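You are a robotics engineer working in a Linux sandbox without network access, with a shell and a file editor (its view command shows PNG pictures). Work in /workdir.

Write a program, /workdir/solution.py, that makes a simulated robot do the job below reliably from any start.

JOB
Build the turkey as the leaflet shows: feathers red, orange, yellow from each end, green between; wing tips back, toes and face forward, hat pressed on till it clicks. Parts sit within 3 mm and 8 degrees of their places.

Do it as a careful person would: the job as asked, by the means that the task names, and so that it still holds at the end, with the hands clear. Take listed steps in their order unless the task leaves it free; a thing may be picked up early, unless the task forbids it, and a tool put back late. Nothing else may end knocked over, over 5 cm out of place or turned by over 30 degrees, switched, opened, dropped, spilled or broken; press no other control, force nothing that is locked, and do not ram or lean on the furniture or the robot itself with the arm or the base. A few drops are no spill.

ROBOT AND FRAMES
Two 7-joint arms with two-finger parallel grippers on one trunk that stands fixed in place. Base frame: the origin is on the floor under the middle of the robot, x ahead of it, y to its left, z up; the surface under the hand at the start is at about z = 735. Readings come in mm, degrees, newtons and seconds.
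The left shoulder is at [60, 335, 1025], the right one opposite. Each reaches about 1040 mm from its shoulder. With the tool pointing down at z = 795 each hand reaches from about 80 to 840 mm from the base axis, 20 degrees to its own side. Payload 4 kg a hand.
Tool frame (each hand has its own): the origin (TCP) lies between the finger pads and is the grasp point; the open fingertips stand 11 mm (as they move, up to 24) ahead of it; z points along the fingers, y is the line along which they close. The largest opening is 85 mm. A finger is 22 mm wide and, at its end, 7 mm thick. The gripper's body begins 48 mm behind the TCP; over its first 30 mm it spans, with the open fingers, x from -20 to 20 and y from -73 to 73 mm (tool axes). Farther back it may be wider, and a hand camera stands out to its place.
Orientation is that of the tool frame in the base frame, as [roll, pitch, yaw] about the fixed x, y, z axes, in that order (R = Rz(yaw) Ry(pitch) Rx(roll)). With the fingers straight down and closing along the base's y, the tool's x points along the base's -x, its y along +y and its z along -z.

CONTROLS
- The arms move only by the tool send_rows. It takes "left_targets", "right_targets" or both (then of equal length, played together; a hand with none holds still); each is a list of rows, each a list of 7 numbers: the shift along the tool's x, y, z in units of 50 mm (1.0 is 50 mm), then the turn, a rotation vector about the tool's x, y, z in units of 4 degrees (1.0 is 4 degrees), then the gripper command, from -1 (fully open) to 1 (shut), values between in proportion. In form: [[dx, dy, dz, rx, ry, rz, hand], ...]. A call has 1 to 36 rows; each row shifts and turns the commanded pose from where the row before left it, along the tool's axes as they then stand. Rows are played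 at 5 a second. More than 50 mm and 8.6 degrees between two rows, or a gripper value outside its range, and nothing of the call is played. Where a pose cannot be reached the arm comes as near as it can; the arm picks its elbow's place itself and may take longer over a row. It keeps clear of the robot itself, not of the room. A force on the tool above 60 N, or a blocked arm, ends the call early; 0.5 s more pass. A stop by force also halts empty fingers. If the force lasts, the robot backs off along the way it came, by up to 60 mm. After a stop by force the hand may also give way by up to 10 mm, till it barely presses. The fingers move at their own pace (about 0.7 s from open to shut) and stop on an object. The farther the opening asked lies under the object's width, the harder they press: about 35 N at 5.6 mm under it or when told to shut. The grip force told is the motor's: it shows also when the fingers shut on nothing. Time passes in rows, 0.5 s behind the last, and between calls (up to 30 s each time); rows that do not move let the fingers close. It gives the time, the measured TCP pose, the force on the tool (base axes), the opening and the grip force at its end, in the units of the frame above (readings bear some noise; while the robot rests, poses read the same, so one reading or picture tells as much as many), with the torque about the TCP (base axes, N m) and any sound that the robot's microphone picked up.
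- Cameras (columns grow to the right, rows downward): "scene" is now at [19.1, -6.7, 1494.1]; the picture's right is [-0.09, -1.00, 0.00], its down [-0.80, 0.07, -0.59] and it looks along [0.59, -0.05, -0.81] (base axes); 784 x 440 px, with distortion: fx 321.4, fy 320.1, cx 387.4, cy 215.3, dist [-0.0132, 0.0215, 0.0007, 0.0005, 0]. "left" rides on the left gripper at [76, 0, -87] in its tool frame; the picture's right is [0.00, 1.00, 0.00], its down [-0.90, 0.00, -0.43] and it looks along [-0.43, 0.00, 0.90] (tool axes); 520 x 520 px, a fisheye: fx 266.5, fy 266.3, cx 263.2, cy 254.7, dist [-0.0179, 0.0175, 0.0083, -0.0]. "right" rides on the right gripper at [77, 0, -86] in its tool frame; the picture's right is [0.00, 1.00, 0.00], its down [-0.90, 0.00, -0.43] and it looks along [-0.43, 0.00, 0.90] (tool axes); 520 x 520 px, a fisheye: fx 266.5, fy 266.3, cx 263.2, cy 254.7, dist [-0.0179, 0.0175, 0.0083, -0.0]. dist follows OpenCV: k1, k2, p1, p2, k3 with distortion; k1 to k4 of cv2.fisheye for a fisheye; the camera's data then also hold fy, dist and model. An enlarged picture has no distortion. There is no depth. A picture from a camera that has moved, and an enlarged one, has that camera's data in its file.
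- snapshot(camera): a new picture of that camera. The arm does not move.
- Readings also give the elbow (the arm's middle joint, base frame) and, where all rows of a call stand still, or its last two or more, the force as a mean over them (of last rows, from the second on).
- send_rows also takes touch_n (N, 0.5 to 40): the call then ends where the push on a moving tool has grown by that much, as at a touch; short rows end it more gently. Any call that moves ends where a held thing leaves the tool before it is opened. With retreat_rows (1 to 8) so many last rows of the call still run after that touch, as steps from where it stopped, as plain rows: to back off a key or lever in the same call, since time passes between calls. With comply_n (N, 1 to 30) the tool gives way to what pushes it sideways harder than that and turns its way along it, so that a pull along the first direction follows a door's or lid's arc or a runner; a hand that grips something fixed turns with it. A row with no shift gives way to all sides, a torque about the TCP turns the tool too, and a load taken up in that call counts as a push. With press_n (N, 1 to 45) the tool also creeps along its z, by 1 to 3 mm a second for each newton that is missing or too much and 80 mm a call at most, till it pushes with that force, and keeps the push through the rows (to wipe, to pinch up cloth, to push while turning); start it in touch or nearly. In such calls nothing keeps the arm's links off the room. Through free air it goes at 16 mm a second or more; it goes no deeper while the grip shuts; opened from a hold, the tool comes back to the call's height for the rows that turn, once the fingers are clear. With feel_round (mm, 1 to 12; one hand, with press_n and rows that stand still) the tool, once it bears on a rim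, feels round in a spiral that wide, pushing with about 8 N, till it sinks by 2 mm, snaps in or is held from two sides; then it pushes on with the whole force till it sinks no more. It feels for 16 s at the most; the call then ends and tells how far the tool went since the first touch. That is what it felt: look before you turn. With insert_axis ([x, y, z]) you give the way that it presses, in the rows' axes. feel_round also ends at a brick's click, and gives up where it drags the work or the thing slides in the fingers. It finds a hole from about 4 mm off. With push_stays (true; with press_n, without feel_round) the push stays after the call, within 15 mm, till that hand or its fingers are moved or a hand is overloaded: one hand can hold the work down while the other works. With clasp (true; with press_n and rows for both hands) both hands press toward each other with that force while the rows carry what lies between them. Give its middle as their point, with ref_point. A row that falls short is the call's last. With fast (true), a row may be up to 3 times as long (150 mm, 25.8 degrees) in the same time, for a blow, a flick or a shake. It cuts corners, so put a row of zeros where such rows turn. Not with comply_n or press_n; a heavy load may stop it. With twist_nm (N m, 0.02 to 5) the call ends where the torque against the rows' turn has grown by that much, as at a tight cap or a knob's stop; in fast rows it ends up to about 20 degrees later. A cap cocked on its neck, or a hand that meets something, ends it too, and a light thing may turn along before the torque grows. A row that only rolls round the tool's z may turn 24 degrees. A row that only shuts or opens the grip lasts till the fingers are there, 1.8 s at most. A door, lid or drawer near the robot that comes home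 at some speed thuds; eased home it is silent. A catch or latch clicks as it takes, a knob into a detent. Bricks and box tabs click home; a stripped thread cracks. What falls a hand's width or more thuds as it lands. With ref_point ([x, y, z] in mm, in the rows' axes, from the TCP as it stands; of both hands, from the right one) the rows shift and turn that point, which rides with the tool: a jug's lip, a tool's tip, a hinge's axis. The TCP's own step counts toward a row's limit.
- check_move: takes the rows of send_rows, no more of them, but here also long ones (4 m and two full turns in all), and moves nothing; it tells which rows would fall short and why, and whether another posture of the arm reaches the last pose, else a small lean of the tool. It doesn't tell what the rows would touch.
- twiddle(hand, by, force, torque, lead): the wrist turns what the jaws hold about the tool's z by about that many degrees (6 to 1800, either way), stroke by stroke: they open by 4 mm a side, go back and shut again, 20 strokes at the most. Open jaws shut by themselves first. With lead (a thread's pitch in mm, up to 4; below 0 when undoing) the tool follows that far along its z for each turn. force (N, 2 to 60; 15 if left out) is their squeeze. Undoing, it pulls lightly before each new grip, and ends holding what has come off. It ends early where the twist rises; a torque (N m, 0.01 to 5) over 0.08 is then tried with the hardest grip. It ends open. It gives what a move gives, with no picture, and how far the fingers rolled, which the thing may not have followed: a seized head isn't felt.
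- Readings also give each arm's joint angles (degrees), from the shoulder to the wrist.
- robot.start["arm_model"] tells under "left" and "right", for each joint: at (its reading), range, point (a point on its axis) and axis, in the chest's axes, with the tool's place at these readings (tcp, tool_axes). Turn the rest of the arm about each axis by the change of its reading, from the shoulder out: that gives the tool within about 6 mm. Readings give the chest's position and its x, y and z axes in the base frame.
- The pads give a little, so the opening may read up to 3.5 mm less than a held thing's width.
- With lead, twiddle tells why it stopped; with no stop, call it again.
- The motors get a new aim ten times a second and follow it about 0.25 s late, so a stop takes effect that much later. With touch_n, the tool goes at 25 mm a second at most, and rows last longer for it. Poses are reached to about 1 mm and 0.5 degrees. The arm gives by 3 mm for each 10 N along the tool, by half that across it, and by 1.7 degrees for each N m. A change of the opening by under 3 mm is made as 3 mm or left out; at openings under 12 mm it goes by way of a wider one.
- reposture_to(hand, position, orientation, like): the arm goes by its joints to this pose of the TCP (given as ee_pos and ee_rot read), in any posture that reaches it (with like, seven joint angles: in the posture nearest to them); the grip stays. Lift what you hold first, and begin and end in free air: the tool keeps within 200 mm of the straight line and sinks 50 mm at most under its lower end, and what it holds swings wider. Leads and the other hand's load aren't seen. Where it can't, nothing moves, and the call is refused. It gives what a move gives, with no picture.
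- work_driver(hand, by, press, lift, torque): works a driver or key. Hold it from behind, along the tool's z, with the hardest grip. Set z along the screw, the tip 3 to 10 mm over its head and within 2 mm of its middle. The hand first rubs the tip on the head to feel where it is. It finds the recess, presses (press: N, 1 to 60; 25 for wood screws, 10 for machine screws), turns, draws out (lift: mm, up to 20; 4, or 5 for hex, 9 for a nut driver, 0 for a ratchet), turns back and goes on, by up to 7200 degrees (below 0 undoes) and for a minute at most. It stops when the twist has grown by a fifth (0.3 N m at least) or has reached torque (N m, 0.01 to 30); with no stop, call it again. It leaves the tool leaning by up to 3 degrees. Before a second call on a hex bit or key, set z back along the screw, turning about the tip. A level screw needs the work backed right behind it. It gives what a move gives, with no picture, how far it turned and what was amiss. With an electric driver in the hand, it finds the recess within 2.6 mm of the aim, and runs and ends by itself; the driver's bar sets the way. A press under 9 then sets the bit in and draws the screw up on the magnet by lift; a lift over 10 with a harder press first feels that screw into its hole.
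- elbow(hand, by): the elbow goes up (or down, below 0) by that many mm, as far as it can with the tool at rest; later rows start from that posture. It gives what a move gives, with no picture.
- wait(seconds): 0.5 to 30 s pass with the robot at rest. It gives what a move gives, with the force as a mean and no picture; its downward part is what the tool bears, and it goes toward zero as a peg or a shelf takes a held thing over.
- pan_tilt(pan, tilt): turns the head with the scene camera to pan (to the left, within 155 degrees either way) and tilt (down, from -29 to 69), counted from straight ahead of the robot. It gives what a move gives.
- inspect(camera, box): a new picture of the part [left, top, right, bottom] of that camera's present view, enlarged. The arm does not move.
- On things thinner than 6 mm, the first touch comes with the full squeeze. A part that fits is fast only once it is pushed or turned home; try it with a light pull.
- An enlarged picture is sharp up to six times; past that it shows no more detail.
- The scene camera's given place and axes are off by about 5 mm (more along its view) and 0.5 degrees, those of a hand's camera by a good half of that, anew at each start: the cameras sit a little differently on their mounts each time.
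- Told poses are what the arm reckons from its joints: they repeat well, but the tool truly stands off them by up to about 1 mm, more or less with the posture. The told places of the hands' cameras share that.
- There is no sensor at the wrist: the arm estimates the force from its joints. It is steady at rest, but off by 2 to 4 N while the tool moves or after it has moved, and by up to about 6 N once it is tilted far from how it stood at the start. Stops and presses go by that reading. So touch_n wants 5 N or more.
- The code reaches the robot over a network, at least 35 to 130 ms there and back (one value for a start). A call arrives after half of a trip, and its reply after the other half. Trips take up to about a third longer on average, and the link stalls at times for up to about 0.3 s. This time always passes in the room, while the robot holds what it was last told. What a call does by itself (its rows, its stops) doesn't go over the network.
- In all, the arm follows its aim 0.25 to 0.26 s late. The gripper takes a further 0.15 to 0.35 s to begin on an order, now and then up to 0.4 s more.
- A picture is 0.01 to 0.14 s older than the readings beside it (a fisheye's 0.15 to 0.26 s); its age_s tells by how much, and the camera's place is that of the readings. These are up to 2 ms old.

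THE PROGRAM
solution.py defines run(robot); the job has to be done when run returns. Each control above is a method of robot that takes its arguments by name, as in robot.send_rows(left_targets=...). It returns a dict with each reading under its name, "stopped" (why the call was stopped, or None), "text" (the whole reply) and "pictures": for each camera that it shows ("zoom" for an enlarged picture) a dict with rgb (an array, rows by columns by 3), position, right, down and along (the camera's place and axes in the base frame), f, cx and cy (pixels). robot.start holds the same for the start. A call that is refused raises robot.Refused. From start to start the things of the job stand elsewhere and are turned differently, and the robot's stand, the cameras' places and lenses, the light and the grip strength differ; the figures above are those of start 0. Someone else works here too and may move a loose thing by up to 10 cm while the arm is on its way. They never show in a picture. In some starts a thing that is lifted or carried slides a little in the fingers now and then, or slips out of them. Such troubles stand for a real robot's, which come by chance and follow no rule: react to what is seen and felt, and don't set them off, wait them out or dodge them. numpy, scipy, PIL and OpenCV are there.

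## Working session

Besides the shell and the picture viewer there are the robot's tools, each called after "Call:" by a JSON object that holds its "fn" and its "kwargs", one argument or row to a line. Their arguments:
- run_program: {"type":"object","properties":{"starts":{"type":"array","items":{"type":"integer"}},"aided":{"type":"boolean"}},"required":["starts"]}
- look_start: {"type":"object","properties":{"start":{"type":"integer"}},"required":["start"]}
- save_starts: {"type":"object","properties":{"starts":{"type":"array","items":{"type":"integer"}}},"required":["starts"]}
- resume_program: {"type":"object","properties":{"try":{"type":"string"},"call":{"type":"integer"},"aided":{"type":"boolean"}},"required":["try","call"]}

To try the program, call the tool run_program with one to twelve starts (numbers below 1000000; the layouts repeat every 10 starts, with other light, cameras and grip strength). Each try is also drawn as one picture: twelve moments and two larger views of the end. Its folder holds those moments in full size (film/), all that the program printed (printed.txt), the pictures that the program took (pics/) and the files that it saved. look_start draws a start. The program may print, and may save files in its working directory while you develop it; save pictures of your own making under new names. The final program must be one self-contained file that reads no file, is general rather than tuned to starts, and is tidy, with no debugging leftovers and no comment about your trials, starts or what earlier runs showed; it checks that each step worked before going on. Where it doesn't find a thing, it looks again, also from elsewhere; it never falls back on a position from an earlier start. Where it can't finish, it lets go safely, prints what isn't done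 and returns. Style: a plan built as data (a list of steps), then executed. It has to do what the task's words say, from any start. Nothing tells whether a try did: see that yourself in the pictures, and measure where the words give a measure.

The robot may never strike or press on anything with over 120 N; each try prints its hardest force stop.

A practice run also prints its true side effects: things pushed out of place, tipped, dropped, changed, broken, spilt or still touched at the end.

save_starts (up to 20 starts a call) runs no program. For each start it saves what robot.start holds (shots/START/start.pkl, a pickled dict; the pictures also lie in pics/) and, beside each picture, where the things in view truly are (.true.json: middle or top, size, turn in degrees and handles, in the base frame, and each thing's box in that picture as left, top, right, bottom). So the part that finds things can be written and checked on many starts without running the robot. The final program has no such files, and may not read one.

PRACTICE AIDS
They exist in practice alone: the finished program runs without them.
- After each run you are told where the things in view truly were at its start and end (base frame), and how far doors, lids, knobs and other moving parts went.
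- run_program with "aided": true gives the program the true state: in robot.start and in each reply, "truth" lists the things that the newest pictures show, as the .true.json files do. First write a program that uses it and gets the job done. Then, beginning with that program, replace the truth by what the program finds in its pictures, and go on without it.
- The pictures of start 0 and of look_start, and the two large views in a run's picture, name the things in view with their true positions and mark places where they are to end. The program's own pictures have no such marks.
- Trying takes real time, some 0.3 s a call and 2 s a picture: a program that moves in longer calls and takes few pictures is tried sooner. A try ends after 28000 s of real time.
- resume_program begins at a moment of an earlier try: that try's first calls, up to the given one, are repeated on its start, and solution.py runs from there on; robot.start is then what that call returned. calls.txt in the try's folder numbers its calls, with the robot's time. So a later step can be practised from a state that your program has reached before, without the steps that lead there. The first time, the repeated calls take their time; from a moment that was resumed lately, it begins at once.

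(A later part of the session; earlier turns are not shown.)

View /workdir/dev/m.png

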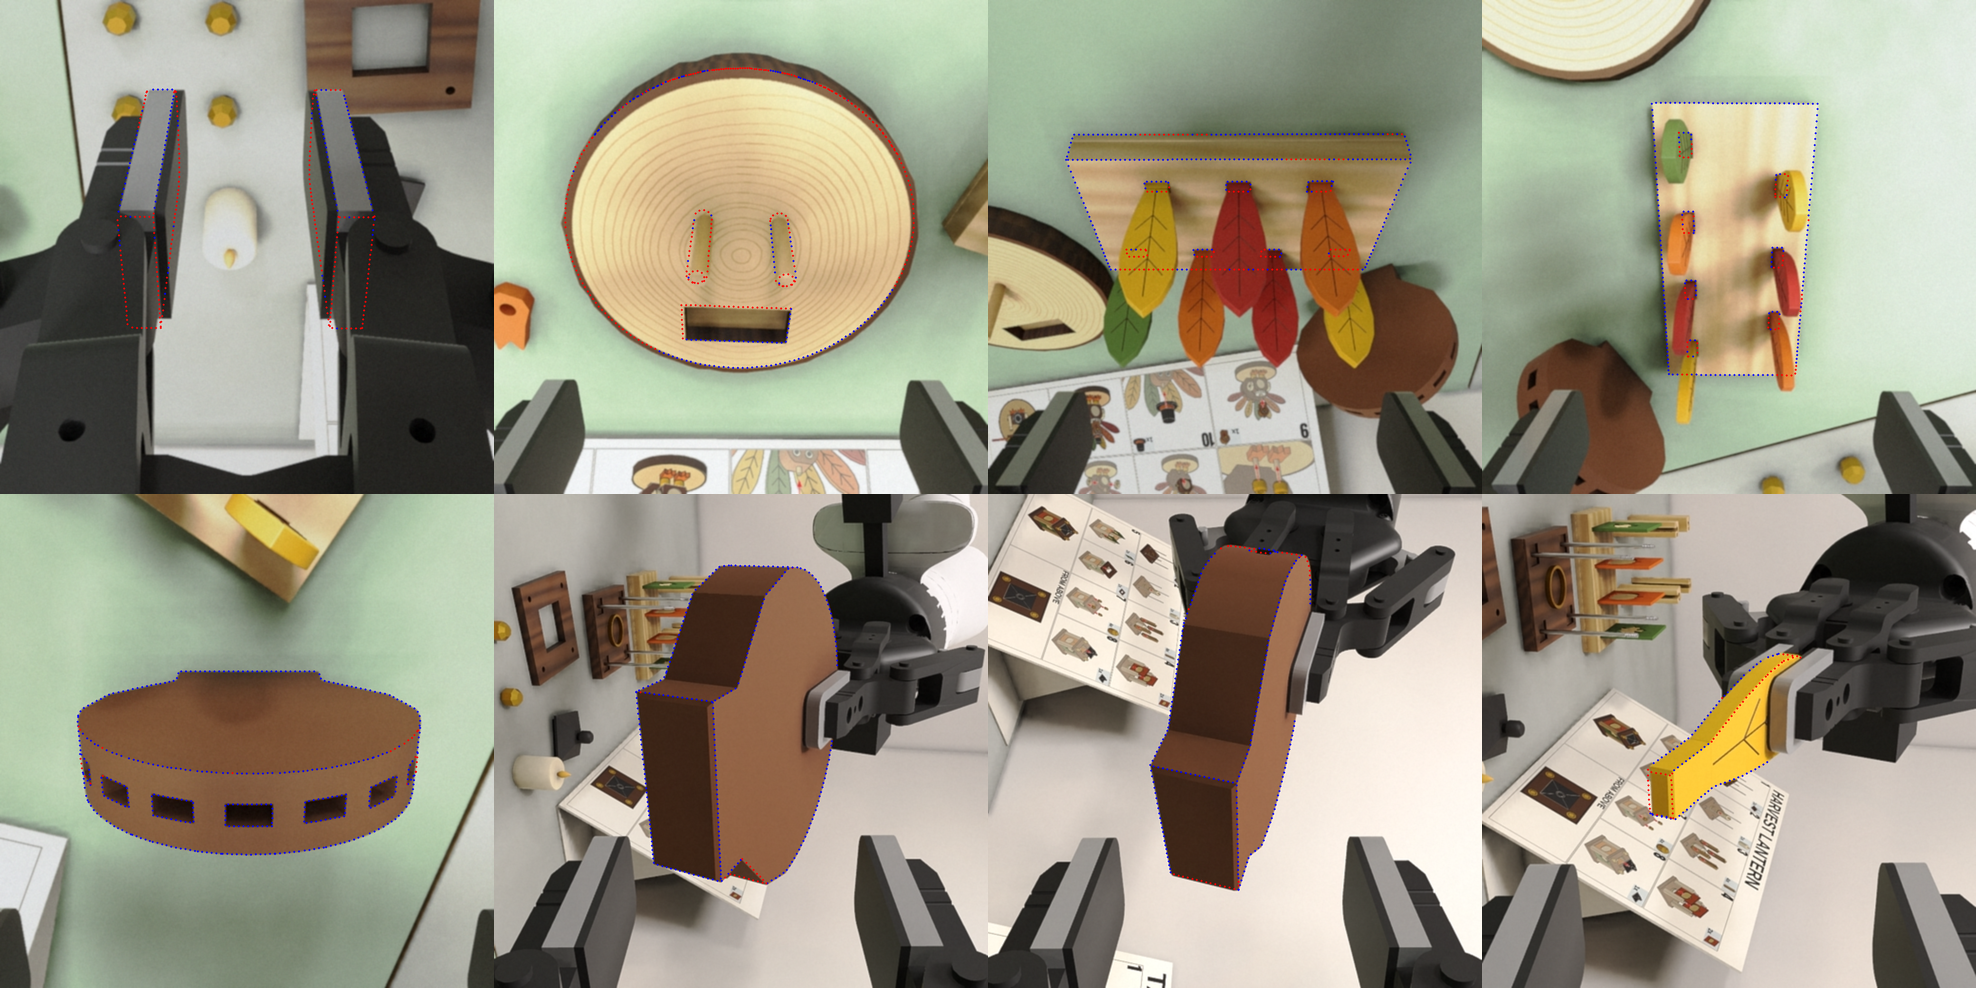

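```bash
cd /workdir && ls -la . src dev runs shots | head -120 && cat src/a_geometry.py src/b_mesh.py
```

```text
.:
total 44
drwxr-xr-x  8 agent agent 4096 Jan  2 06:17 .
drwxr-xr-x 22 root  root  4096 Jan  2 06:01 ..
drwxr-xr-x  2 agent agent 4096 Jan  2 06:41 dev
drwxr-xr-x  2 agent agent 4096 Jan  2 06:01 pics
drwxr-xr-x  8 agent agent 4096 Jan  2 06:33 runs
drwxr-xr-x 22 agent agent 4096 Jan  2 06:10 shots
-rw-r--r--  1 agent agent 7426 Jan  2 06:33 solution.py
drwxr-xr-x  2 agent agent 4096 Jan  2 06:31 src
drwxr-xr-x  3 agent agent 4096 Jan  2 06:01 start0

dev:
total 5556
drwxr-xr-x 2 agent agent    4096 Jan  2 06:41 .
drwxr-xr-x 8 agent agent    4096 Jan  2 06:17 ..
-rw-r--r-- 1 agent agent    3594 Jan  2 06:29 ba0.py
-rw-r--r-- 1 agent agent    4321 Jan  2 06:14 base.py
-rw-r--r-- 1 agent agent 2387501 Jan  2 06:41 m.png
-rw-r--r-- 1 agent agent 3220679 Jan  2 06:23 m2.png
-rw-r--r-- 1 agent agent     774 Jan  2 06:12 mont.py
-rw-r--r-- 1 agent agent     176 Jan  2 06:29 mount_r0.npy
-rw-r--r-- 1 agent agent    1200 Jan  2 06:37 rect.py
-rw-r--r-- 1 agent agent     503 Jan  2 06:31 sf1.py
-rw-r--r-- 1 agent agent    3654 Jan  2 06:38 sf2.pkl
-rw-r--r-- 1 agent agent    3058 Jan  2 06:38 sf2.py
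-rw-r--r-- 1 agent agent    3691 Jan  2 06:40 sf3.pkl
-rw-r--r-- 1 agent agent    1777 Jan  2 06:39 sf3.py
-rw-r--r-- 1 agent agent    3688 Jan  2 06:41 sf4.pkl
-rw-r--r-- 1 agent agent    2304 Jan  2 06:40 sf4.py
-rw-r--r-- 1 agent agent    9940 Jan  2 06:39 shapefit.py
-rw-r--r-- 1 agent agent     376 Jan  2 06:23 showlog.py

runs:
total 32
drwxr-xr-x 8 agent agent 4096 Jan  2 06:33 .
drwxr-xr-x 8 agent agent 4096 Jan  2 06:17 ..
drwxr-xr-x 3 agent agent 4096 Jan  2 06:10 002_start1
drwxr-xr-x 4 agent agent 4096 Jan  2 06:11 003_start0
drwxr-xr-x 4 agent agent 4096 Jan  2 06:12 004_start0
drwxr-xr-x 4 agent agent 4096 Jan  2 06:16 005_start0
drwxr-xr-x 4 agent agent 4096 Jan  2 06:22 006_start0
drwxr-xr-x 4 agent agent 4096 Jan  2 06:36 007_start0

shots:
total 88
drwxr-xr-x 22 agent agent 4096 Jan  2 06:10 .
drwxr-xr-x  8 agent agent 4096 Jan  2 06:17 ..
drwxr-xr-x  3 agent agent 4096 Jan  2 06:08 0
drwxr-xr-x  3 agent agent 4096 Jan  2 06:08 1
drwxr-xr-x  3 agent agent 4096 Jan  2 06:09 10
drwxr-xr-x  3 agent agent 4096 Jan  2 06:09 11
drwxr-xr-x  3 agent agent 4096 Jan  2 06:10 12
drwxr-xr-x  3 agent agent 4096 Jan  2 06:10 13
drwxr-xr-x  3 agent agent 4096 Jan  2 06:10 14
drwxr-xr-x  3 agent agent 4096 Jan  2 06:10 15
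drwxr-xr-x  3 agent agent 4096 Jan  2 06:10 16
drwxr-xr-x  3 agent agent 4096 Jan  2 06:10 17
drwxr-xr-x  3 agent agent 4096 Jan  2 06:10 18
drwxr-xr-x  3 agent agent 4096 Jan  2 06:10 19
drwxr-xr-x  3 agent agent 4096 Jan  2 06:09 2
drwxr-xr-x  3 agent agent 4096 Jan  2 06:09 3
drwxr-xr-x  3 agent agent 4096 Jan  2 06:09 4
drwxr-xr-x  3 agent agent 4096 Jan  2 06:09 5
drwxr-xr-x  3 agent agent 4096 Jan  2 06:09 6
drwxr-xr-x  3 agent agent 4096 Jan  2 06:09 7
drwxr-xr-x  3 agent agent 4096 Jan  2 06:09 8
drwxr-xr-x  3 agent agent 4096 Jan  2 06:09 9

src:
total 20
drwxr-xr-x 2 agent agent 4096 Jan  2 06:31 .
drwxr-xr-x 8 agent agent 4096 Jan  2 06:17 ..
-rw-r--r-- 1 agent agent 1966 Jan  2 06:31 a_geometry.py
-rw-r--r-- 1 agent agent 5738 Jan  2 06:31 b_mesh.py
"""Builds the table turkey as its leaflet shows.

Every part is a small polygon model.  Parts are found by matching the models' edges to
camera pictures, carried over on paths that are checked against the arm's joints and the
things on the table, lined up with their places by eye, and pushed home by feel.
Lengths are in mm, angles in degrees; a pose is a 4 x 4 matrix.
"""
import itertools
import math
from dataclasses import dataclass, field

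import cv2
import numpy as np
from scipy.spatial.transform import Rotation

# ----------------------------------------------------------------------------- poses

UP = np.array([0.0, 0.0, 1.0])


def shift(x=0.0, y=0.0, z=0.0):
    pose = np.eye(4)
    pose[:3, 3] = x, y, z
    return pose


def turn(x=0.0, y=0.0, z=0.0):
    """The rotation by a rotation vector in degrees."""
    pose = np.eye(4)
    pose[:3, :3] = cv2.Rodrigues(np.radians(np.array([x, y, z], float)))[0]
    return pose


def nudge(vector):
    """The pose made of a shift and a rotation vector."""
    return shift(*vector[:3]) @ turn(*vector[3:])


def difference(start, end):
    """The nudge, in the axes of start, that leads to end."""
    step = inverse(start) @ end
    return np.r_[step[:3, 3], Rotation.from_matrix(step[:3, :3]).as_rotvec(degrees=True)]


def inverse(pose):
    back = np.eye(4)
    back[:3, :3] = pose[:3, :3].T
    back[:3, 3] = -pose[:3, :3].T @ pose[:3, 3]
    return back


def apply(pose, points):
    return np.asarray(points, float) @ pose[:3, :3].T + pose[:3, 3]


def placed(pose, position):
    """The pose's orientation at another position."""
    moved = pose.copy()
    moved[:3, 3] = position
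    return moved


def heading(pose):
    return math.degrees(math.atan2(pose[1, 0], pose[0, 0]))


def wrap(angle):
    return (angle + 180.0) % 360.0 - 180.0


def norm(vectors):
    return np.linalg.norm(vectors, axis=-1)


def unit(vectors):
    return vectors / np.maximum(norm(vectors), 1e-12)[..., None]


# ----------------------------------------------------------------------------- polygon models


def triangulate(points, normal):
    """Cuts a plane polygon into triangles by clipping ears."""
    def left_of(a, b, c):
        return np.cross(points[b] - points[a], points[c] - points[a]) @ normal

    rest, triangles = list(range(len(points))), []
    while len(rest) > 3:
        for k in range(len(rest)):
            a, b, c = rest[k - 2], rest[k - 1], rest[k]
            others = [i for i in rest if i not in (a, b, c)]
            covered = (left_of(a, b, others) > 0) & (left_of(b, c, others) > 0) & (left_of(c, a, others) > 0)
            if left_of(a, b, c) >= 0 and not covered.any():
                break
        triangles.append((a, b, c))
        rest.remove(b)
    return triangles + [tuple(rest)]


def loft(rings, colour):
    """A solid through a stack of polygons, each counter-clockwise seen from the next."""
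    rings = np.array(rings, float)
    count, n = rings.shape[:2]
    faces = [[r * n + i, r * n + (i + 1) % n, (r + 1) * n + (i + 1) % n, (r + 1) * n + i]
             for r in range(count - 1) for i in range(n)]
    faces += [list(range(n - 1, -1, -1)), list(range((count - 1) * n, count * n))]
    return rings.reshape(-1, 3), faces, colour


def level(outline, z):
    return [(x, y, z) for x, y in outline]


def prism(outline, low, high, colour):
    return loft([level(outline, low), level(outline, high)], colour)


def patch(outline, z, colour):
    """A flat mark that faces up: a hole's mouth or paint."""
    return np.array(level(outline, z + 0.02)), [list(range(len(outline)))], colour


def moved(piece, pose):
    return (apply(pose, piece[0]), *piece[1:])


def circle(radius, x=0.0, y=0.0, n=24):
    return [(x + radius * math.cos(a), y + radius * math.sin(a)) for a in np.arange(n) * 2 * math.pi / n]


def rectangle(width, depth, x=0.0, y=0.0):
    return [(x + i * width / 2, y + j * depth / 2) for i, j in ((-1, -1), (1, -1), (1, 1), (-1, 1))]


def mirrored(half):
    """A whole outline from its right half, given from the bottom up."""
    return list(half) + [(-x, y) for x, y in reversed(half) if x > 0]


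def lathe(profile, colour, n=24):
    return loft([level(circle(radius, n=n), z) for radius, z in profile], colour)


def square_peg(width, depth, low, high, chamfer, colour):
    tip = rectangle(width - 2 * chamfer, depth - 2 * chamfer)
    return loft([level(rectangle(width, depth), low), level(rectangle(width, depth), high - chamfer),
                 level(tip, high)], colour)


class Mesh:
    """Pieces joined into one rigid model, with the edges that can show in a picture."""

    def __init__(self, pieces):
        self.pieces = pieces
        self.vertices = np.concatenate([piece[0] for piece in pieces])
        normals, colours, triangles, owners, edges, first = [], [], [], [], {}, 0
        for points, faces, colour in pieces:
            for face in faces:
                corners = points[face]
                normal = unit(np.cross(corners, np.roll(corners, -1, 0)).sum(0))
                index = [first + i for i in face]
                for triangle in triangulate(corners, normal):
                    triangles.append([index[i] for i in triangle])
                    owners.append(len(normals))
                for a, b in zip(index, index[1:] + index[:1]):
                    edges.setdefault((min(a, b), max(a, b)), []).append(len(normals))
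                normals.append(normal)
                colours.append(colour)
            first += len(points)
        self.normals, self.colours = np.array(normals), np.array(colours)
        self.triangles, self.owners = np.array(triangles), np.array(owners)
        self.edges = np.array(list(edges))
        self.sides = np.array([(faces[0], faces[-1]) for faces in edges.values()])
        self.rims = self.sides[:, 0] == self.sides[:, 1]
        self.creases = (self.normals[self.sides[:, 0]] * self.normals[self.sides[:, 1]]).sum(1) < 0.72
        low, high = self.vertices.min(0), self.vertices.max(0)
        self.middle, self.size = (low + high) / 2, high - low
        self.radius = norm(self.vertices - self.middle).max()

    def depths(self, eye, rays):
        """Where each ray from the eye first meets the model, in ray lengths, and on which face."""
        corners = self.vertices[self.triangles] - eye
        offsets = (corners[:, 0] * self.normals[self.owners]).sum(1)
        front = offsets < -1e-6
        corners, offsets, owners = corners[front], offsets[front], self.owners[front]
        depth, face = np.full(len(rays), np.inf), np.zeros(len(rays), int)
        centre = self.middle - eye
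        near = np.flatnonzero(norm(np.cross(unit(rays), centre)) < self.radius)
        if len(near) and len(owners):
            inside = np.ones((len(near), len(owners)), bool)
            for k in range(3):
                inside &= rays[near] @ np.cross(corners[:, k], corners[:, k - 1]).T >= 0
            hits = np.where(inside, offsets / np.minimum(rays[near] @ self.normals[owners].T, -1e-12), np.inf)
            depth[near], face[near] = hits.min(1), owners[hits.argmin(1)]
        return depth, face

    def surface(self, spacing):
        """Points all over the model, about that far apart."""
        points = [self.vertices]
        for a, b, c in self.vertices[self.triangles]:
            n = math.ceil(max(norm(b - a), norm(c - a), norm(c - b)) / spacing * 1.5)
            u, v = (grid.ravel() / n for grid in np.mgrid[:n + 1, :n + 1])
            points.append((a + np.outer(u, b - a) + np.outer(v, c - a))[u + v <= 1.0001])
        points = np.concatenate(points)
        return points[np.unique(np.round(points / spacing), axis=0, return_index=True)[1]]
```

```bash
cd /workdir && cat dev/base.py dev/mont.py dev/showlog.py && cat dev/shapefit.py
```

```text
import numpy as np, cv2, json, math, pickle
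from scipy.spatial.transform import Rotation as Rot
def pose(p,R):
    T=np.eye(4);T[:3,:3]=R;T[:3,3]=p;return T
def rz(a): return Rot.from_euler('z',a,degrees=True).as_matrix()
def ry(a): return Rot.from_euler('y',a,degrees=True).as_matrix()
def rx(a): return Rot.from_euler('x',a,degrees=True).as_matrix()
DOWN=np.diag([-1.,1,-1])
def cam_T(p):
    R=np.stack([p['right'],p['down'],p['along']],1)
    U,_,V=np.linalg.svd(R);return pose(p['position'],U@V)
def project(p,P,T=None):
    T=cam_T(p) if T is None else T
    Q=(np.atleast_2d(P)-T[:3,3])@T[:3,:3]
    fx=p['f'];fy=p.get('fy',fx);m=p.get('model')
    if m=='fisheye':
        r=np.hypot(Q[:,0],Q[:,1]);th=np.arctan2(r,Q[:,2]);k=p['dist']
        d=th*(1+k[0]*th**2+k[1]*th**4+k[2]*th**6+k[3]*th**8)/np.maximum(r,1e-9)
        x,y=Q[:,0]*d,Q[:,1]*d
    else:
        x,y=Q[:,0]/Q[:,2],Q[:,1]/Q[:,2]
        if m=='radial':
            k1,k2,p1,p2,k3=p['dist'];r2=x*x+y*y;g=1+k1*r2+k2*r2**2+k3*r2**3
            x,y=x*g+2*p1*x*y+p2*(r2+2*x*x),y*g+p1*(r2+2*y*y)+2*p2*x*y
    return np.stack([fx*x+p['cx'],fy*y+p['cy']],1)
class Bot:
    def __init__(s,robot):
        s.r=robot;s.last=robot.start;s.grip={'left':-1,'right':-1};s.lens=dict(robot.start['pictures']);s.log=[]
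    def T(s,h):
        return pose(s.last[h+'_ee_pos'],Rot.from_euler('xyz',s.last[h+'_ee_rot'],degrees=True).as_matrix())
    def rows(s,h,goals,mm=48,deg=8.3):
        A=s.T(h);out=[]
        for B in goals:
            d=B[:3,3]-A[:3,3];w=Rot.from_matrix(A[:3,:3].T@B[:3,:3]).as_rotvec()
            n=max(1,math.ceil(np.linalg.norm(d)/mm),math.ceil(np.degrees(np.linalg.norm(w))/deg))
            R=A[:3,:3]
            for i in range(n):
                out.append([*(R.T@d/n/50),*(np.degrees(w)/n/4),s.grip[h]]);R=R@Rot.from_rotvec(w/n).as_matrix()
            A=B
        return [[float(x) for x in r] for r in out]
    def send(s,h,rows,**k):
        for i in range(0,len(rows),36):
            s.last=s.r.send_rows(**{h+'_targets':rows[i:i+36]},**k)
            if s.last['stopped']: print('STOP',s.last['stopped']);break
        return s.last
    def go(s,h,*goals,mm=48,deg=8.3,**k):
        s.send(h,s.rows(h,goals,mm,deg),**k)
        E=np.linalg.inv(goals[-1])@s.T(h)
        print('go',h,np.round(goals[-1][:3,3],1),'err',np.round(E[:3,3],1),np.round(np.degrees(Rot.from_matrix(E[:3,:3]).as_rotvec()),2),s.last[h+'_joint angles'],s.last[h+'_contact_force'],s.last[h+'_width'])
        return np.linalg.norm(E[:3,3])
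    def jaw(s,h,w):
        s.grip[h]=float(np.clip(1-2*w/85,-1,1));s.send(h,[[0,0,0,0,0,0,s.grip[h]]]*2)
        print('jaw',h,w,s.last[h+'_width'],s.last[h+'_finger_force'],s.last[h+'_contact_force'])
    def camT(s,h):
        if h=='scene': return cam_T(s.lens[h])
        T0=pose(s.r.start[h+'_ee_pos'],Rot.from_euler('xyz',s.r.start[h+'_ee_rot'],degrees=True).as_matrix())
        if not hasattr(s,'mount'): s.mount={}
        if h not in s.mount: s.mount[h]=np.linalg.inv(T0)@cam_T(s.lens[h])
        return s.T(h)@s.mount[h]
    def zoom(s,h,P,rad,tag=''):
        T=s.camT(h);uv=project(s.lens[h],P,T)[0];r=max(s.lens[h]['f']*rad/np.linalg.norm(np.array(P)-T[:3,3]),20)
        H,W=s.lens[h]['rgb'].shape[:2]
        box=[int(max(0,uv[0]-r)),int(max(0,uv[1]-r)),int(min(W,uv[0]+r)),int(min(H,uv[1]+r))]
        z=s.r.inspect(camera=h,box=box);p=z['pictures']['zoom']
        s.log.append(dict(tag=tag,cam=h,pic=p,T={k:s.T(k) for k in ('left','right')},w={k:s.last[k+'_width'] for k in ('left','right')},q={k:s.last[k+'_joint angles'] for k in ('left','right')},box=box))
        print('zoom',len(s.log)-1,tag,box,p['f'],p['cx'],p['cy'],p['along'],p['rgb'].shape)
        return p
    def snap(s,h,tag=''):
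        p=s.r.snapshot(camera=h)['pictures'][h]
        s.log.append(dict(tag=tag,cam=h,pic=p,T={k:s.T(k) for k in ('left','right')},w={k:s.last[k+'_width'] for k in ('left','right')},q={k:s.last[k+'_joint angles'] for k in ('left','right')}))
        if h=='scene': s.lens[h]=p
        return p
    def save(s,name='log.pkl'):
        pickle.dump(s.log,open(name,'wb'))
def viewpose(P,az,lean,ahead=75):
    """tool pose whose camera looks at P; az: yaw of the tool, lean>0 leans the hand back toward the camera side"""
    R=rz(az)@DOWN@ry(-lean)
    return pose(np.array(P,float)-R[:,2]*ahead,R)
import sys
from PIL import Image, ImageDraw
def mont(files,out,cols=2,scale=1.0,labels=True):
    ims=[Image.open(f).convert('RGB') if isinstance(f,str) else Image.fromarray(f) for f in files]
    ims=[i.resize((int(i.width*scale),int(i.height*scale)),Image.LANCZOS) if scale!=1 else i for i in ims]
    w=max(i.width for i in ims);h=max(i.height for i in ims)
    rows=(len(ims)+cols-1)//cols
    M=Image.new('RGB',(w*cols,h*rows))
    for k,i in enumerate(ims):
        M.paste(i,((k%cols)*w,(k//cols)*h))
        if labels and isinstance(files[k],str):
            ImageDraw.Draw(M).text(((k%cols)*w+2,(k//cols)*h+2),files[k].split('/')[-1],fill=(255,0,255))
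    M.save(out)
if __name__=='__main__':
    mont(sys.argv[4:],sys.argv[1],int(sys.argv[2]),float(sys.argv[3]))
import sys,pickle; sys.path.insert(0,'dev')
from mont import mont
import cv2,numpy as np
L=pickle.load(open(sys.argv[1],'rb'))
idx=eval(sys.argv[2]);ims=[]
for i in idx:
    im=L[i]['pic']['rgb'].copy();cv2.putText(im,f"{i} {L[i]['tag']}",(4,16),0,0.5,(255,0,255),1);ims.append(im)
mont(ims,sys.argv[5] if len(sys.argv)>5 else 'dev/m.png',int(sys.argv[3]),float(sys.argv[4]))
"""fit shape parameters to logged close-ups"""
import sys,pickle
sys.path.insert(0,'dev')
exec(open('src/a_geometry.py').read());exec(open('src/b_mesh.py').read())
from base import cam_T
from mont import mont
STAND=turn(90,0,0)  # outline (x,y) -> (x,z); z -> -y
def slab(outline,t,c): return moved(prism(outline,-t/2,t/2,c),STAND)
def tip(p): return p
def m_log(p):
    P=[prism(circle(p['R'],n=64),p['h']-0.01,p['h'],'wood'),patch(rectangle(p['sw'],p['sd'],0,p['sy']),p['h'],'hole')]
    for s in (-1,1): P.append(moved(lathe([(p['pr'],p['h']),(p['pr'],p['ph']-p['pc']),(p['pr']-p['pc2'],p['ph'])],'wood',16),shift(s*p['px'],p['py'])))
    return P
def m_foot(p):
    h=[(0,p['y0']),(p['x1'],p['y1']),(p['x2'],p['y2']),(p['x3'],p['y3']),(p['x4'],p['y4']),(p['x5'],p['y5']),(p['x5'],p['y6']),(p['x7'],p['y7'])]
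    return [prism(mirrored(h),0,10,'orange'),patch(circle(p['r']),10,'hole')]
def m_bead(p):
    return [lathe([(p['r0'],0),(p['r1'],2),(p['r2'],5),(p['r3'],9),(p['r2'],13),(p['r1'],16),(p['r0'],18)],'yellow'),patch(circle(p['r']),18,'hole')]
def m_wing(p):
    o=[(p[f'x{i}'],p[f'z{i}'] if i>1 else 0) for i in range(14)]
    h=patch(rectangle(p['hw'],p['hw'],0,p['hz']),6,'hole')
    h2=patch(rectangle(p['hw'],p['hw'],0,-p['hz']),6,'hole')
    return [slab(o,12,'cream'),moved(h,STAND),moved(h2,turn(-90,0,0))]
def m_body(p):
    h=[(p['x0'],0),(p['w'],p['z1']),(p['w'],p['z2']),(p['x3'],p['z3']),(p['x4'],p['h'])]
    P=[slab(mirrored(h),36,'brown'),square_peg(p['nw'],p['nw'],p['h'],78,p['nc'],'wood')]
    for s in (-1,1): P.append(moved(square_peg(p['sw'],p['sw'],p['w'],44,p['sc'],'wood'),shift(0,0,p['sz'])@turn(0,90*s,0)))
    P.append(moved(patch([(p['bx']*x,p['bz']+p['by']*y) for x,y in circle(1)],18.1,'cream'),STAND))
    for s in (-1,1): P.append(moved(patch(circle(p['hr'],s*p['hx']),0,'hole'),turn(180,0,0)))
    return P
def m_head(p):
    h=[(p['nw'],0),(p['nw'],p['z1'])]+[(p[f'x{i}'],p[f'z{i}']) for i in range(2,7)]+[(p['x7'],p['h'])]
    P=[slab(mirrored(h),p['t'],'tan'),lathe([(p['pr'],p['h']),(p['pr'],p['ph']-p['pc']),(p['pr']-p['pc2'],p['ph'])],'wood',16)]
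    for s in (-1,1):
        P.append(moved(patch(circle(p['er'],s*p['ex'],p['ez']),p['t']/2+p['eh'],'white'),STAND))
    d=lambda a,b,z,y:[(0,z-b,y),(a,z,y),(0,z+b,y),(-a,z,y)]
    P.append(moved(loft([d(p['bw'],p['bh'],p['bz'],p['t']/2),d(1,1,p['bz2'],p['t']/2+p['bl'])],'yellow'),STAND))
    P.append(moved(patch(rectangle(p['hw'],p['hw']),0,'hole'),turn(180,0,0)))
    return P
def m_collar(p):
    o=[]
    for k in range(12):
        a=math.radians(30*k+p['ph'])
        # scallop circle centre at c, radius r, up to the notch
        c,r=p['c'],p['r'];t=math.radians(15);rn=c*math.cos(t)+math.sqrt(r*r-(c*math.sin(t))**2);b=math.atan2(rn*math.sin(t),rn*math.cos(t)-c)
        o+=[(c*math.cos(a)+r*math.cos(a+u),c*math.sin(a)+r*math.sin(a+u)) for u in np.linspace(-b,b,5)[:-1]]
    return [prism(o,0,p['h'],'white'),patch(rectangle(p['hw'],p['hw']),p['h'],'hole')]
def m_hat(p):
    return [lathe([(p['br'],0),(p['br'],p['bh'])],'black'),lathe([(p['r0'],p['bh']),(p['r0'],p['z0'])],'orange'),lathe([(p['r1'],p['z0']),(p['r2'],p['h'])],'black'),moved(patch(circle(p['hr']),0,'hole'),turn(180,0,0))]
def m_block(p):
    h=[(p['tw'],0),(p['tw'],p['z1']),(p['x2'],p['z2']),(p['x3'],p['z3'])]+[(p['R']*math.cos(a),p['cz']+p['R']*math.sin(a)) for a in np.radians(np.linspace(0,90,13))]
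    h[-1]=(0,h[-1][1])
    P=[slab(mirrored(h),24,'brown')]
    for k in range(-3,4): P.append(moved(patch(rectangle(p['sw'],p['sd']),p['R'],'hole'),shift(0,0,p['cz'])@turn(0,k*p['da'],0)))
    return P
def m_feather(p):
    h=[(p['sw']-0.8,0),(p['sw'],1),(p['sw'],p['z1'])]+[(p[f'x{i}'],p[f'z{i}']) for i in range(2,7)]+[(0,96)]
    return [slab(mirrored(h),6,'yellow')]
def m_rack(p):
    P=[prism(rectangle(p['w'],p['d']),0,p['h'],'wood')]
    return P
def samples(mesh,T,C,f,shape,cx,cy,occ=(),step=5):
    eye=apply(inverse(T),C[:3,3]);V=mesh.vertices
    a,b=V[mesh.edges[:,0]],V[mesh.edges[:,1]]
    front=((eye-a)[:,None]*mesh.normals[mesh.sides]).sum(2)>0
    keep=(front[:,0]!=front[:,1])|(front.all(1)&(mesh.rims|mesh.creases))
    M=inverse(C)@T
    def pr(P): Q=apply(M,P);return Q[:,:2]/Q[:,2:]*f+[cx,cy]
    ln=norm(pr(a)-pr(b))*keep;cum=np.r_[0,np.cumsum(ln)];s=np.arange(step/2,cum[-1],step)
    e=np.searchsorted(cum,s)-1;t=(s-cum[e])/ln[e]
    P=a[e]+(b-a)[e]*t[:,None];rays=P-eye
    ok=(1-mesh.depths(eye,rays)[0])*norm(rays)<0.4
    for m2,T2 in occ:
        X=inverse(T2)@T;ok&=(1-m2.depths(apply(X,eye),rays@X[:3,:3].T)[0])*norm(rays)<0.4
    uv=pr(P);ok&=(uv>4).all(1)&(uv[:,0]<shape[1]-5)&(uv[:,1]<shape[0]-5)
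    d=unit(pr(b[e])-pr(a[e]));n=np.stack([-d[:,1],d[:,0]],1)
    sil=(front[:,0]!=front[:,1])|mesh.rims
    return e[ok],t[ok],uv[ok],n[ok],sil[e][ok]
def search(img,uv,n,R):
    s=np.arange(-R-2,R+2.01,0.5);tg=np.stack([n[:,1],-n[:,0]],1)
    prof=0
    for o in (-1.5,0,1.5):
        xy=((uv+o*tg)[:,None]+s[None,:,None]*n[:,None]).astype(np.float32)
        prof=prof+cv2.remap(img,xy[...,0],xy[...,1],cv2.INTER_LINEAR,borderMode=cv2.BORDER_REPLICATE)/3
    g=norm(prof[:,2:]-prof[:,:-2]);s=s[1:-1];lum=prof.mean(2).mean(1,keepdims=True)
    pk=(g[:,1:-1]>g[:,:-2])&(g[:,1:-1]>=g[:,2:])
    st=g[:,1:-1]/(lum+40)
    sc=np.where(pk&(st>0.02),np.minimum(st,0.15)*np.exp(-0.5*(s[1:-1]/(R*0.6))**2),0)
    k=sc.argmax(1);i=np.arange(len(k));a,b,c=g[i,k],g[i,k+1],g[i,k+2]
    off=s[k+1]+0.25*(a-c)/np.minimum(a-2*b+c,-1e-9)
    return off,np.where(sc[i,k]>0,np.minimum(st[i,k]/0.08,1),0)
def pads(w):
    tipz=11+math.sqrt(57.1**2-(w/2-5.5)**2)-43.5
    return Mesh([prism(rectangle(23,7,0,s*(w/2+3.5)),tipz-38,tipz+0.5,'grey') for s in (-1,1)]+[prism(rectangle(24,30,0,s*(w/2+16)),tipz-80,tipz-25,'grey') for s in (-1,1)]+[prism(rectangle(16,10,0,s*(w/2+12)),tipz-38,tipz-6,'grey') for s in (-1,1)])
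def run(objs,mounts,iters=(14,10,7,5,4,3,3,2,2,2),fixmount=False,viewsig=(0.6,0.12)):
    """objs: dicts name,build,p,free(sigma dict),insts=[dict(T, sig, views=[log entries], hand)]"""
    for R in iters:
        idx={};x0=[];sig=[]
        def var(key,val,sg):
            if key not in idx: idx[key]=len(x0);x0.extend(val);sig.extend(sg)
            return idx[key]
        rows=[]
        for o in objs:
            o.setdefault('p0',dict(o['p']));mesh=Mesh(o['build'](o['p']));names=[k for k in o['p'] if k not in o.get('fixed',())]
            ip=var(o['name'],[o['p'][k]-o['p0'][k] for k in names],[1.5]*len(names));o['ip']=ip;o['names']=names
            dV=np.array([(np.concatenate([q[0] for q in o['build']({**o['p'],k:o['p'][k]+1e-3})])-mesh.vertices)/1e-3 for k in names]).reshape(len(names),len(mesh.vertices),3)
            for j,I in enumerate(o['insts']):
                I.setdefault('x',np.zeros(6));I['ii']=ii=var((o['name'],j),I['x'],I['sig'])
                for l in I['views']:
                    l.setdefault('x',np.zeros(6));p=l['pic'];l.setdefault('img',cv2.GaussianBlur(p['rgb'].astype(np.float32),(0,0),0.8))
                    im=var(l['cam'],np.zeros(6) if fixmount else mounts[l['cam']],[1e-3]*6 if fixmount else [3,3,3,.4,.4,.4]);l['iv']=iv=var(id(l),l['x'],[viewsig[0]]*3+[viewsig[1]]*3)
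                    C=cam_T(p)@nudge(mounts[l['cam']])@shift(0,0,120)@nudge(l['x'])@shift(0,0,-120)
                    T=(l['T'][I['hand']] if I.get('hand') else np.eye(4))@I['T']@nudge(I['x'])
                    occ=[(pads(l['w'][h]),l['T'][h]) for h in ('left','right')] if not o.get('nopads') else []
                    e,t,uv,n,sil=samples(mesh,T,C,p['f'],p['rgb'].shape,p['cx'],p['cy'],occ)
                    if len(e)==0: continue
                    off,w=search(l['img'],uv,n,R)
                    i0,i1=mesh.edges[e].T;P=mesh.vertices[i0]*(1-t[:,None])+mesh.vertices[i1]*t[:,None]
                    M=inverse(C)@T;Q=apply(M,P)
                    g=np.c_[n,-(n*Q[:,:2]).sum(1)/Q[:,2]]*p['f']/Q[:,2:]
                    gl=g@M[:3,:3];k=math.pi/180
                    Js=((dV[:,i0]*(1-t[:,None])+dV[:,i1]*t[:,None])*gl).sum(2).T
                    w=w*np.where(sil,1,0.5)/(1+(off/(0.35*R))**2)**2
                    rows.append((off,w,[(ip,Js),(ii,np.c_[gl,np.cross(P,gl)*k]),(im,-np.c_[g,np.cross(Q,g)*k]),(iv,-np.c_[g,np.cross(Q-[0,0,120],g)*k])]))
                    l.setdefault('draw',{})[(o['name'],j)]=(uv,off,w,n)
        N=len(x0);x0=np.array(x0,float);sig=np.array(sig,float);H=np.diag(1/sig**2);b=-x0/sig**2
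        for off,w,blocks in rows:
            J=np.zeros((len(off),N))
            for i,B in blocks: J[:,i:i+B.shape[1]]+=B
            w=w/(0.4*R+0.7)**2;H+=J.T@(J*w[:,None]);b+=J.T@(w*off)
        dx=np.linalg.solve(H,b);sd=np.sqrt(np.diag(np.linalg.inv(H)))
        done=set()
        for o in objs:
            o['sd']={}
            for i,k in enumerate(o['names']): o['p'][k]+=dx[o['ip']+i];o['sd'][k]=sd[o['ip']+i]
            for I in o['insts']:
                I['x']=I['x']+dx[I['ii']:I['ii']+6]
                for l in I['views']:
                    if id(l) not in done: l['x']=l['x']+dx[l['iv']:l['iv']+6];done.add(id(l))
        for c in mounts:
            if c in idx: mounts[c]=mounts[c]+dx[idx[c]:idx[c]+6]
    for o in objs:
        print(o['name'],' '.join(f"{k}={v:.2f}"+(f"({o['sd'][k]:.1f})" if k in o['sd'] and o['sd'][k]>0.15 else '') for k,v in o['p'].items()))
        for I in o['insts']:
            T=I['T']@nudge(I['x']);print('    at',T[:3,3].round(1),round(heading(T),1),'x',I['x'].round(1),'view corr',[ (round(float(norm(l['x'][:3])),1),round(float(norm(l['x'][3:])),2)) for l in I['views']])
    print({k:v.round(2) for k,v in mounts.items()})
def draw(views,out,cols=4,scale=0.9):
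    ims=[]
    for l in views:
        im=cv2.resize(l['pic']['rgb'],None,fx=2,fy=2)
        for uv,off,w,n in l.get('draw',{}).values():
            for p,o,ww in zip(uv,off,w): cv2.circle(im,(int(p[0]*2+.5),int(p[1]*2+.5)),2,(0,0,255) if ww>0.15 and abs(o)<1 else (255,0,0),-1)
        ims.append(im)
    mont(ims,out,cols,scale/2)
```

View /workdir/start0/pics/000_scene.png

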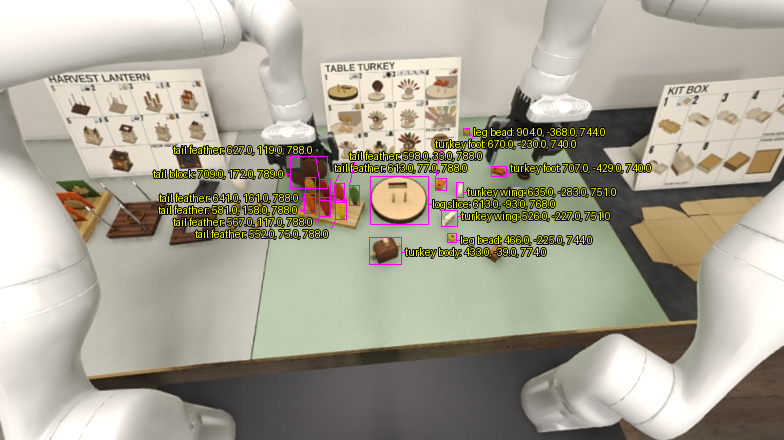

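```bash
cd /workdir && ls runs/004_start0/pics shots/0 shots/0/pics && python3 - <<'E'
import json,glob
for n in range(10):
    seen={}
    for f in sorted(glob.glob(f'shots/{n}/pics/*scene*.true.json')+glob.glob(f'shots/{n+10}/pics/*scene*.true.json')):
        d=json.load(open(f))
        if n==0 and not seen: print(json.dumps(d)[:1500])
        seen=1
E
python3 dev/mont.py dev/m.png 2 1.0 shots/{1,2,3,4,5,6,7,8}/pics/*scene.png
```

```text
runs/004_start0/pics:
000_left.json
000_left.png
000_right.json
000_right.png
000_scene.json
000_scene.png
002_scene.json
002_scene.png
003_zoom.json
003_zoom.png
004_zoom.json
004_zoom.png
005_zoom.json
005_zoom.png
006_zoom.json
006_zoom.png
007_zoom.json
007_zoom.png
008_zoom.json
008_zoom.png
009_zoom.json
009_zoom.png

shots/0:
pics
start.pkl

shots/0/pics:
000_left.json
000_left.png
000_left.true.json
000_right.json
000_right.png
000_right.true.json
000_scene.json
000_scene.png
000_scene.true.json
{"time_s": 0.0, "things": [{"name": "log slice", "centre": [613.0, -93.0, 768.0], "size": [168.0, 168.0, 66.0], "yaw": -92.0, "tilt": 0, "foot_top_z": [735.0, 801.0], "box": [370, 176, 428, 224]}, {"name": "tail block", "centre": [709.0, 172.0, 789.0], "size": [112.0, 24.0, 108.0], "yaw": -75.0, "tilt": 0, "foot_top_z": [735.0, 843.0], "box": [290, 156, 327, 188]}, {"name": "tail feather", "centre": [567.0, 117.0, 788.0], "size": [28.0, 6.0, 96.0], "yaw": -109.0, "tilt": 0, "foot_top_z": [740.0, 836.0], "box": [319, 197, 330, 216]}, {"name": "tail feather", "centre": [613.0, 77.0, 788.0], "size": [28.0, 6.0, 96.0], "yaw": -109.0, "tilt": 0, "foot_top_z": [740.0, 836.0], "box": [334, 183, 344, 202]}, {"name": "tail feather", "centre": [552.0, 75.0, 788.0], "size": [28.0, 6.0, 96.0], "yaw": -109.0, "tilt": 0, "foot_top_z": [740.0, 836.0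], "box": [335, 200, 346, 219]}, {"name": "tail feather", "centre": [598.0, 36.0, 788.0], "size": [28.0, 6.0, 96.0], "yaw": -109.0, "tilt": 0, "foot_top_z": [740.0, 836.0], "box": [349, 185, 359, 205]}, {"name": "tail feather", "centre": [641.0, 161.0, 788.0], "size": [28.0, 6.0, 96.0], "yaw": -109.0, "tilt": 0, "foot_top_z": [740.0, 836.0], "box": [305, 177, 315, 197]}, {"name": "tail feather", "centre": [581.0, 158.0, 788.0], "size": [28.0, 6.0, 96.0], "yaw": -109.0, "tilt": 0, "foot_top_z": [740.0, 836.0], "box": [304, 193, 315, 213]}, {"name": "tail feather", "centre": [627.0, 119.0, 788.0], "size": [28.0, 6.0, 96.0], "yaw": -109.0, "tilt": 0
```

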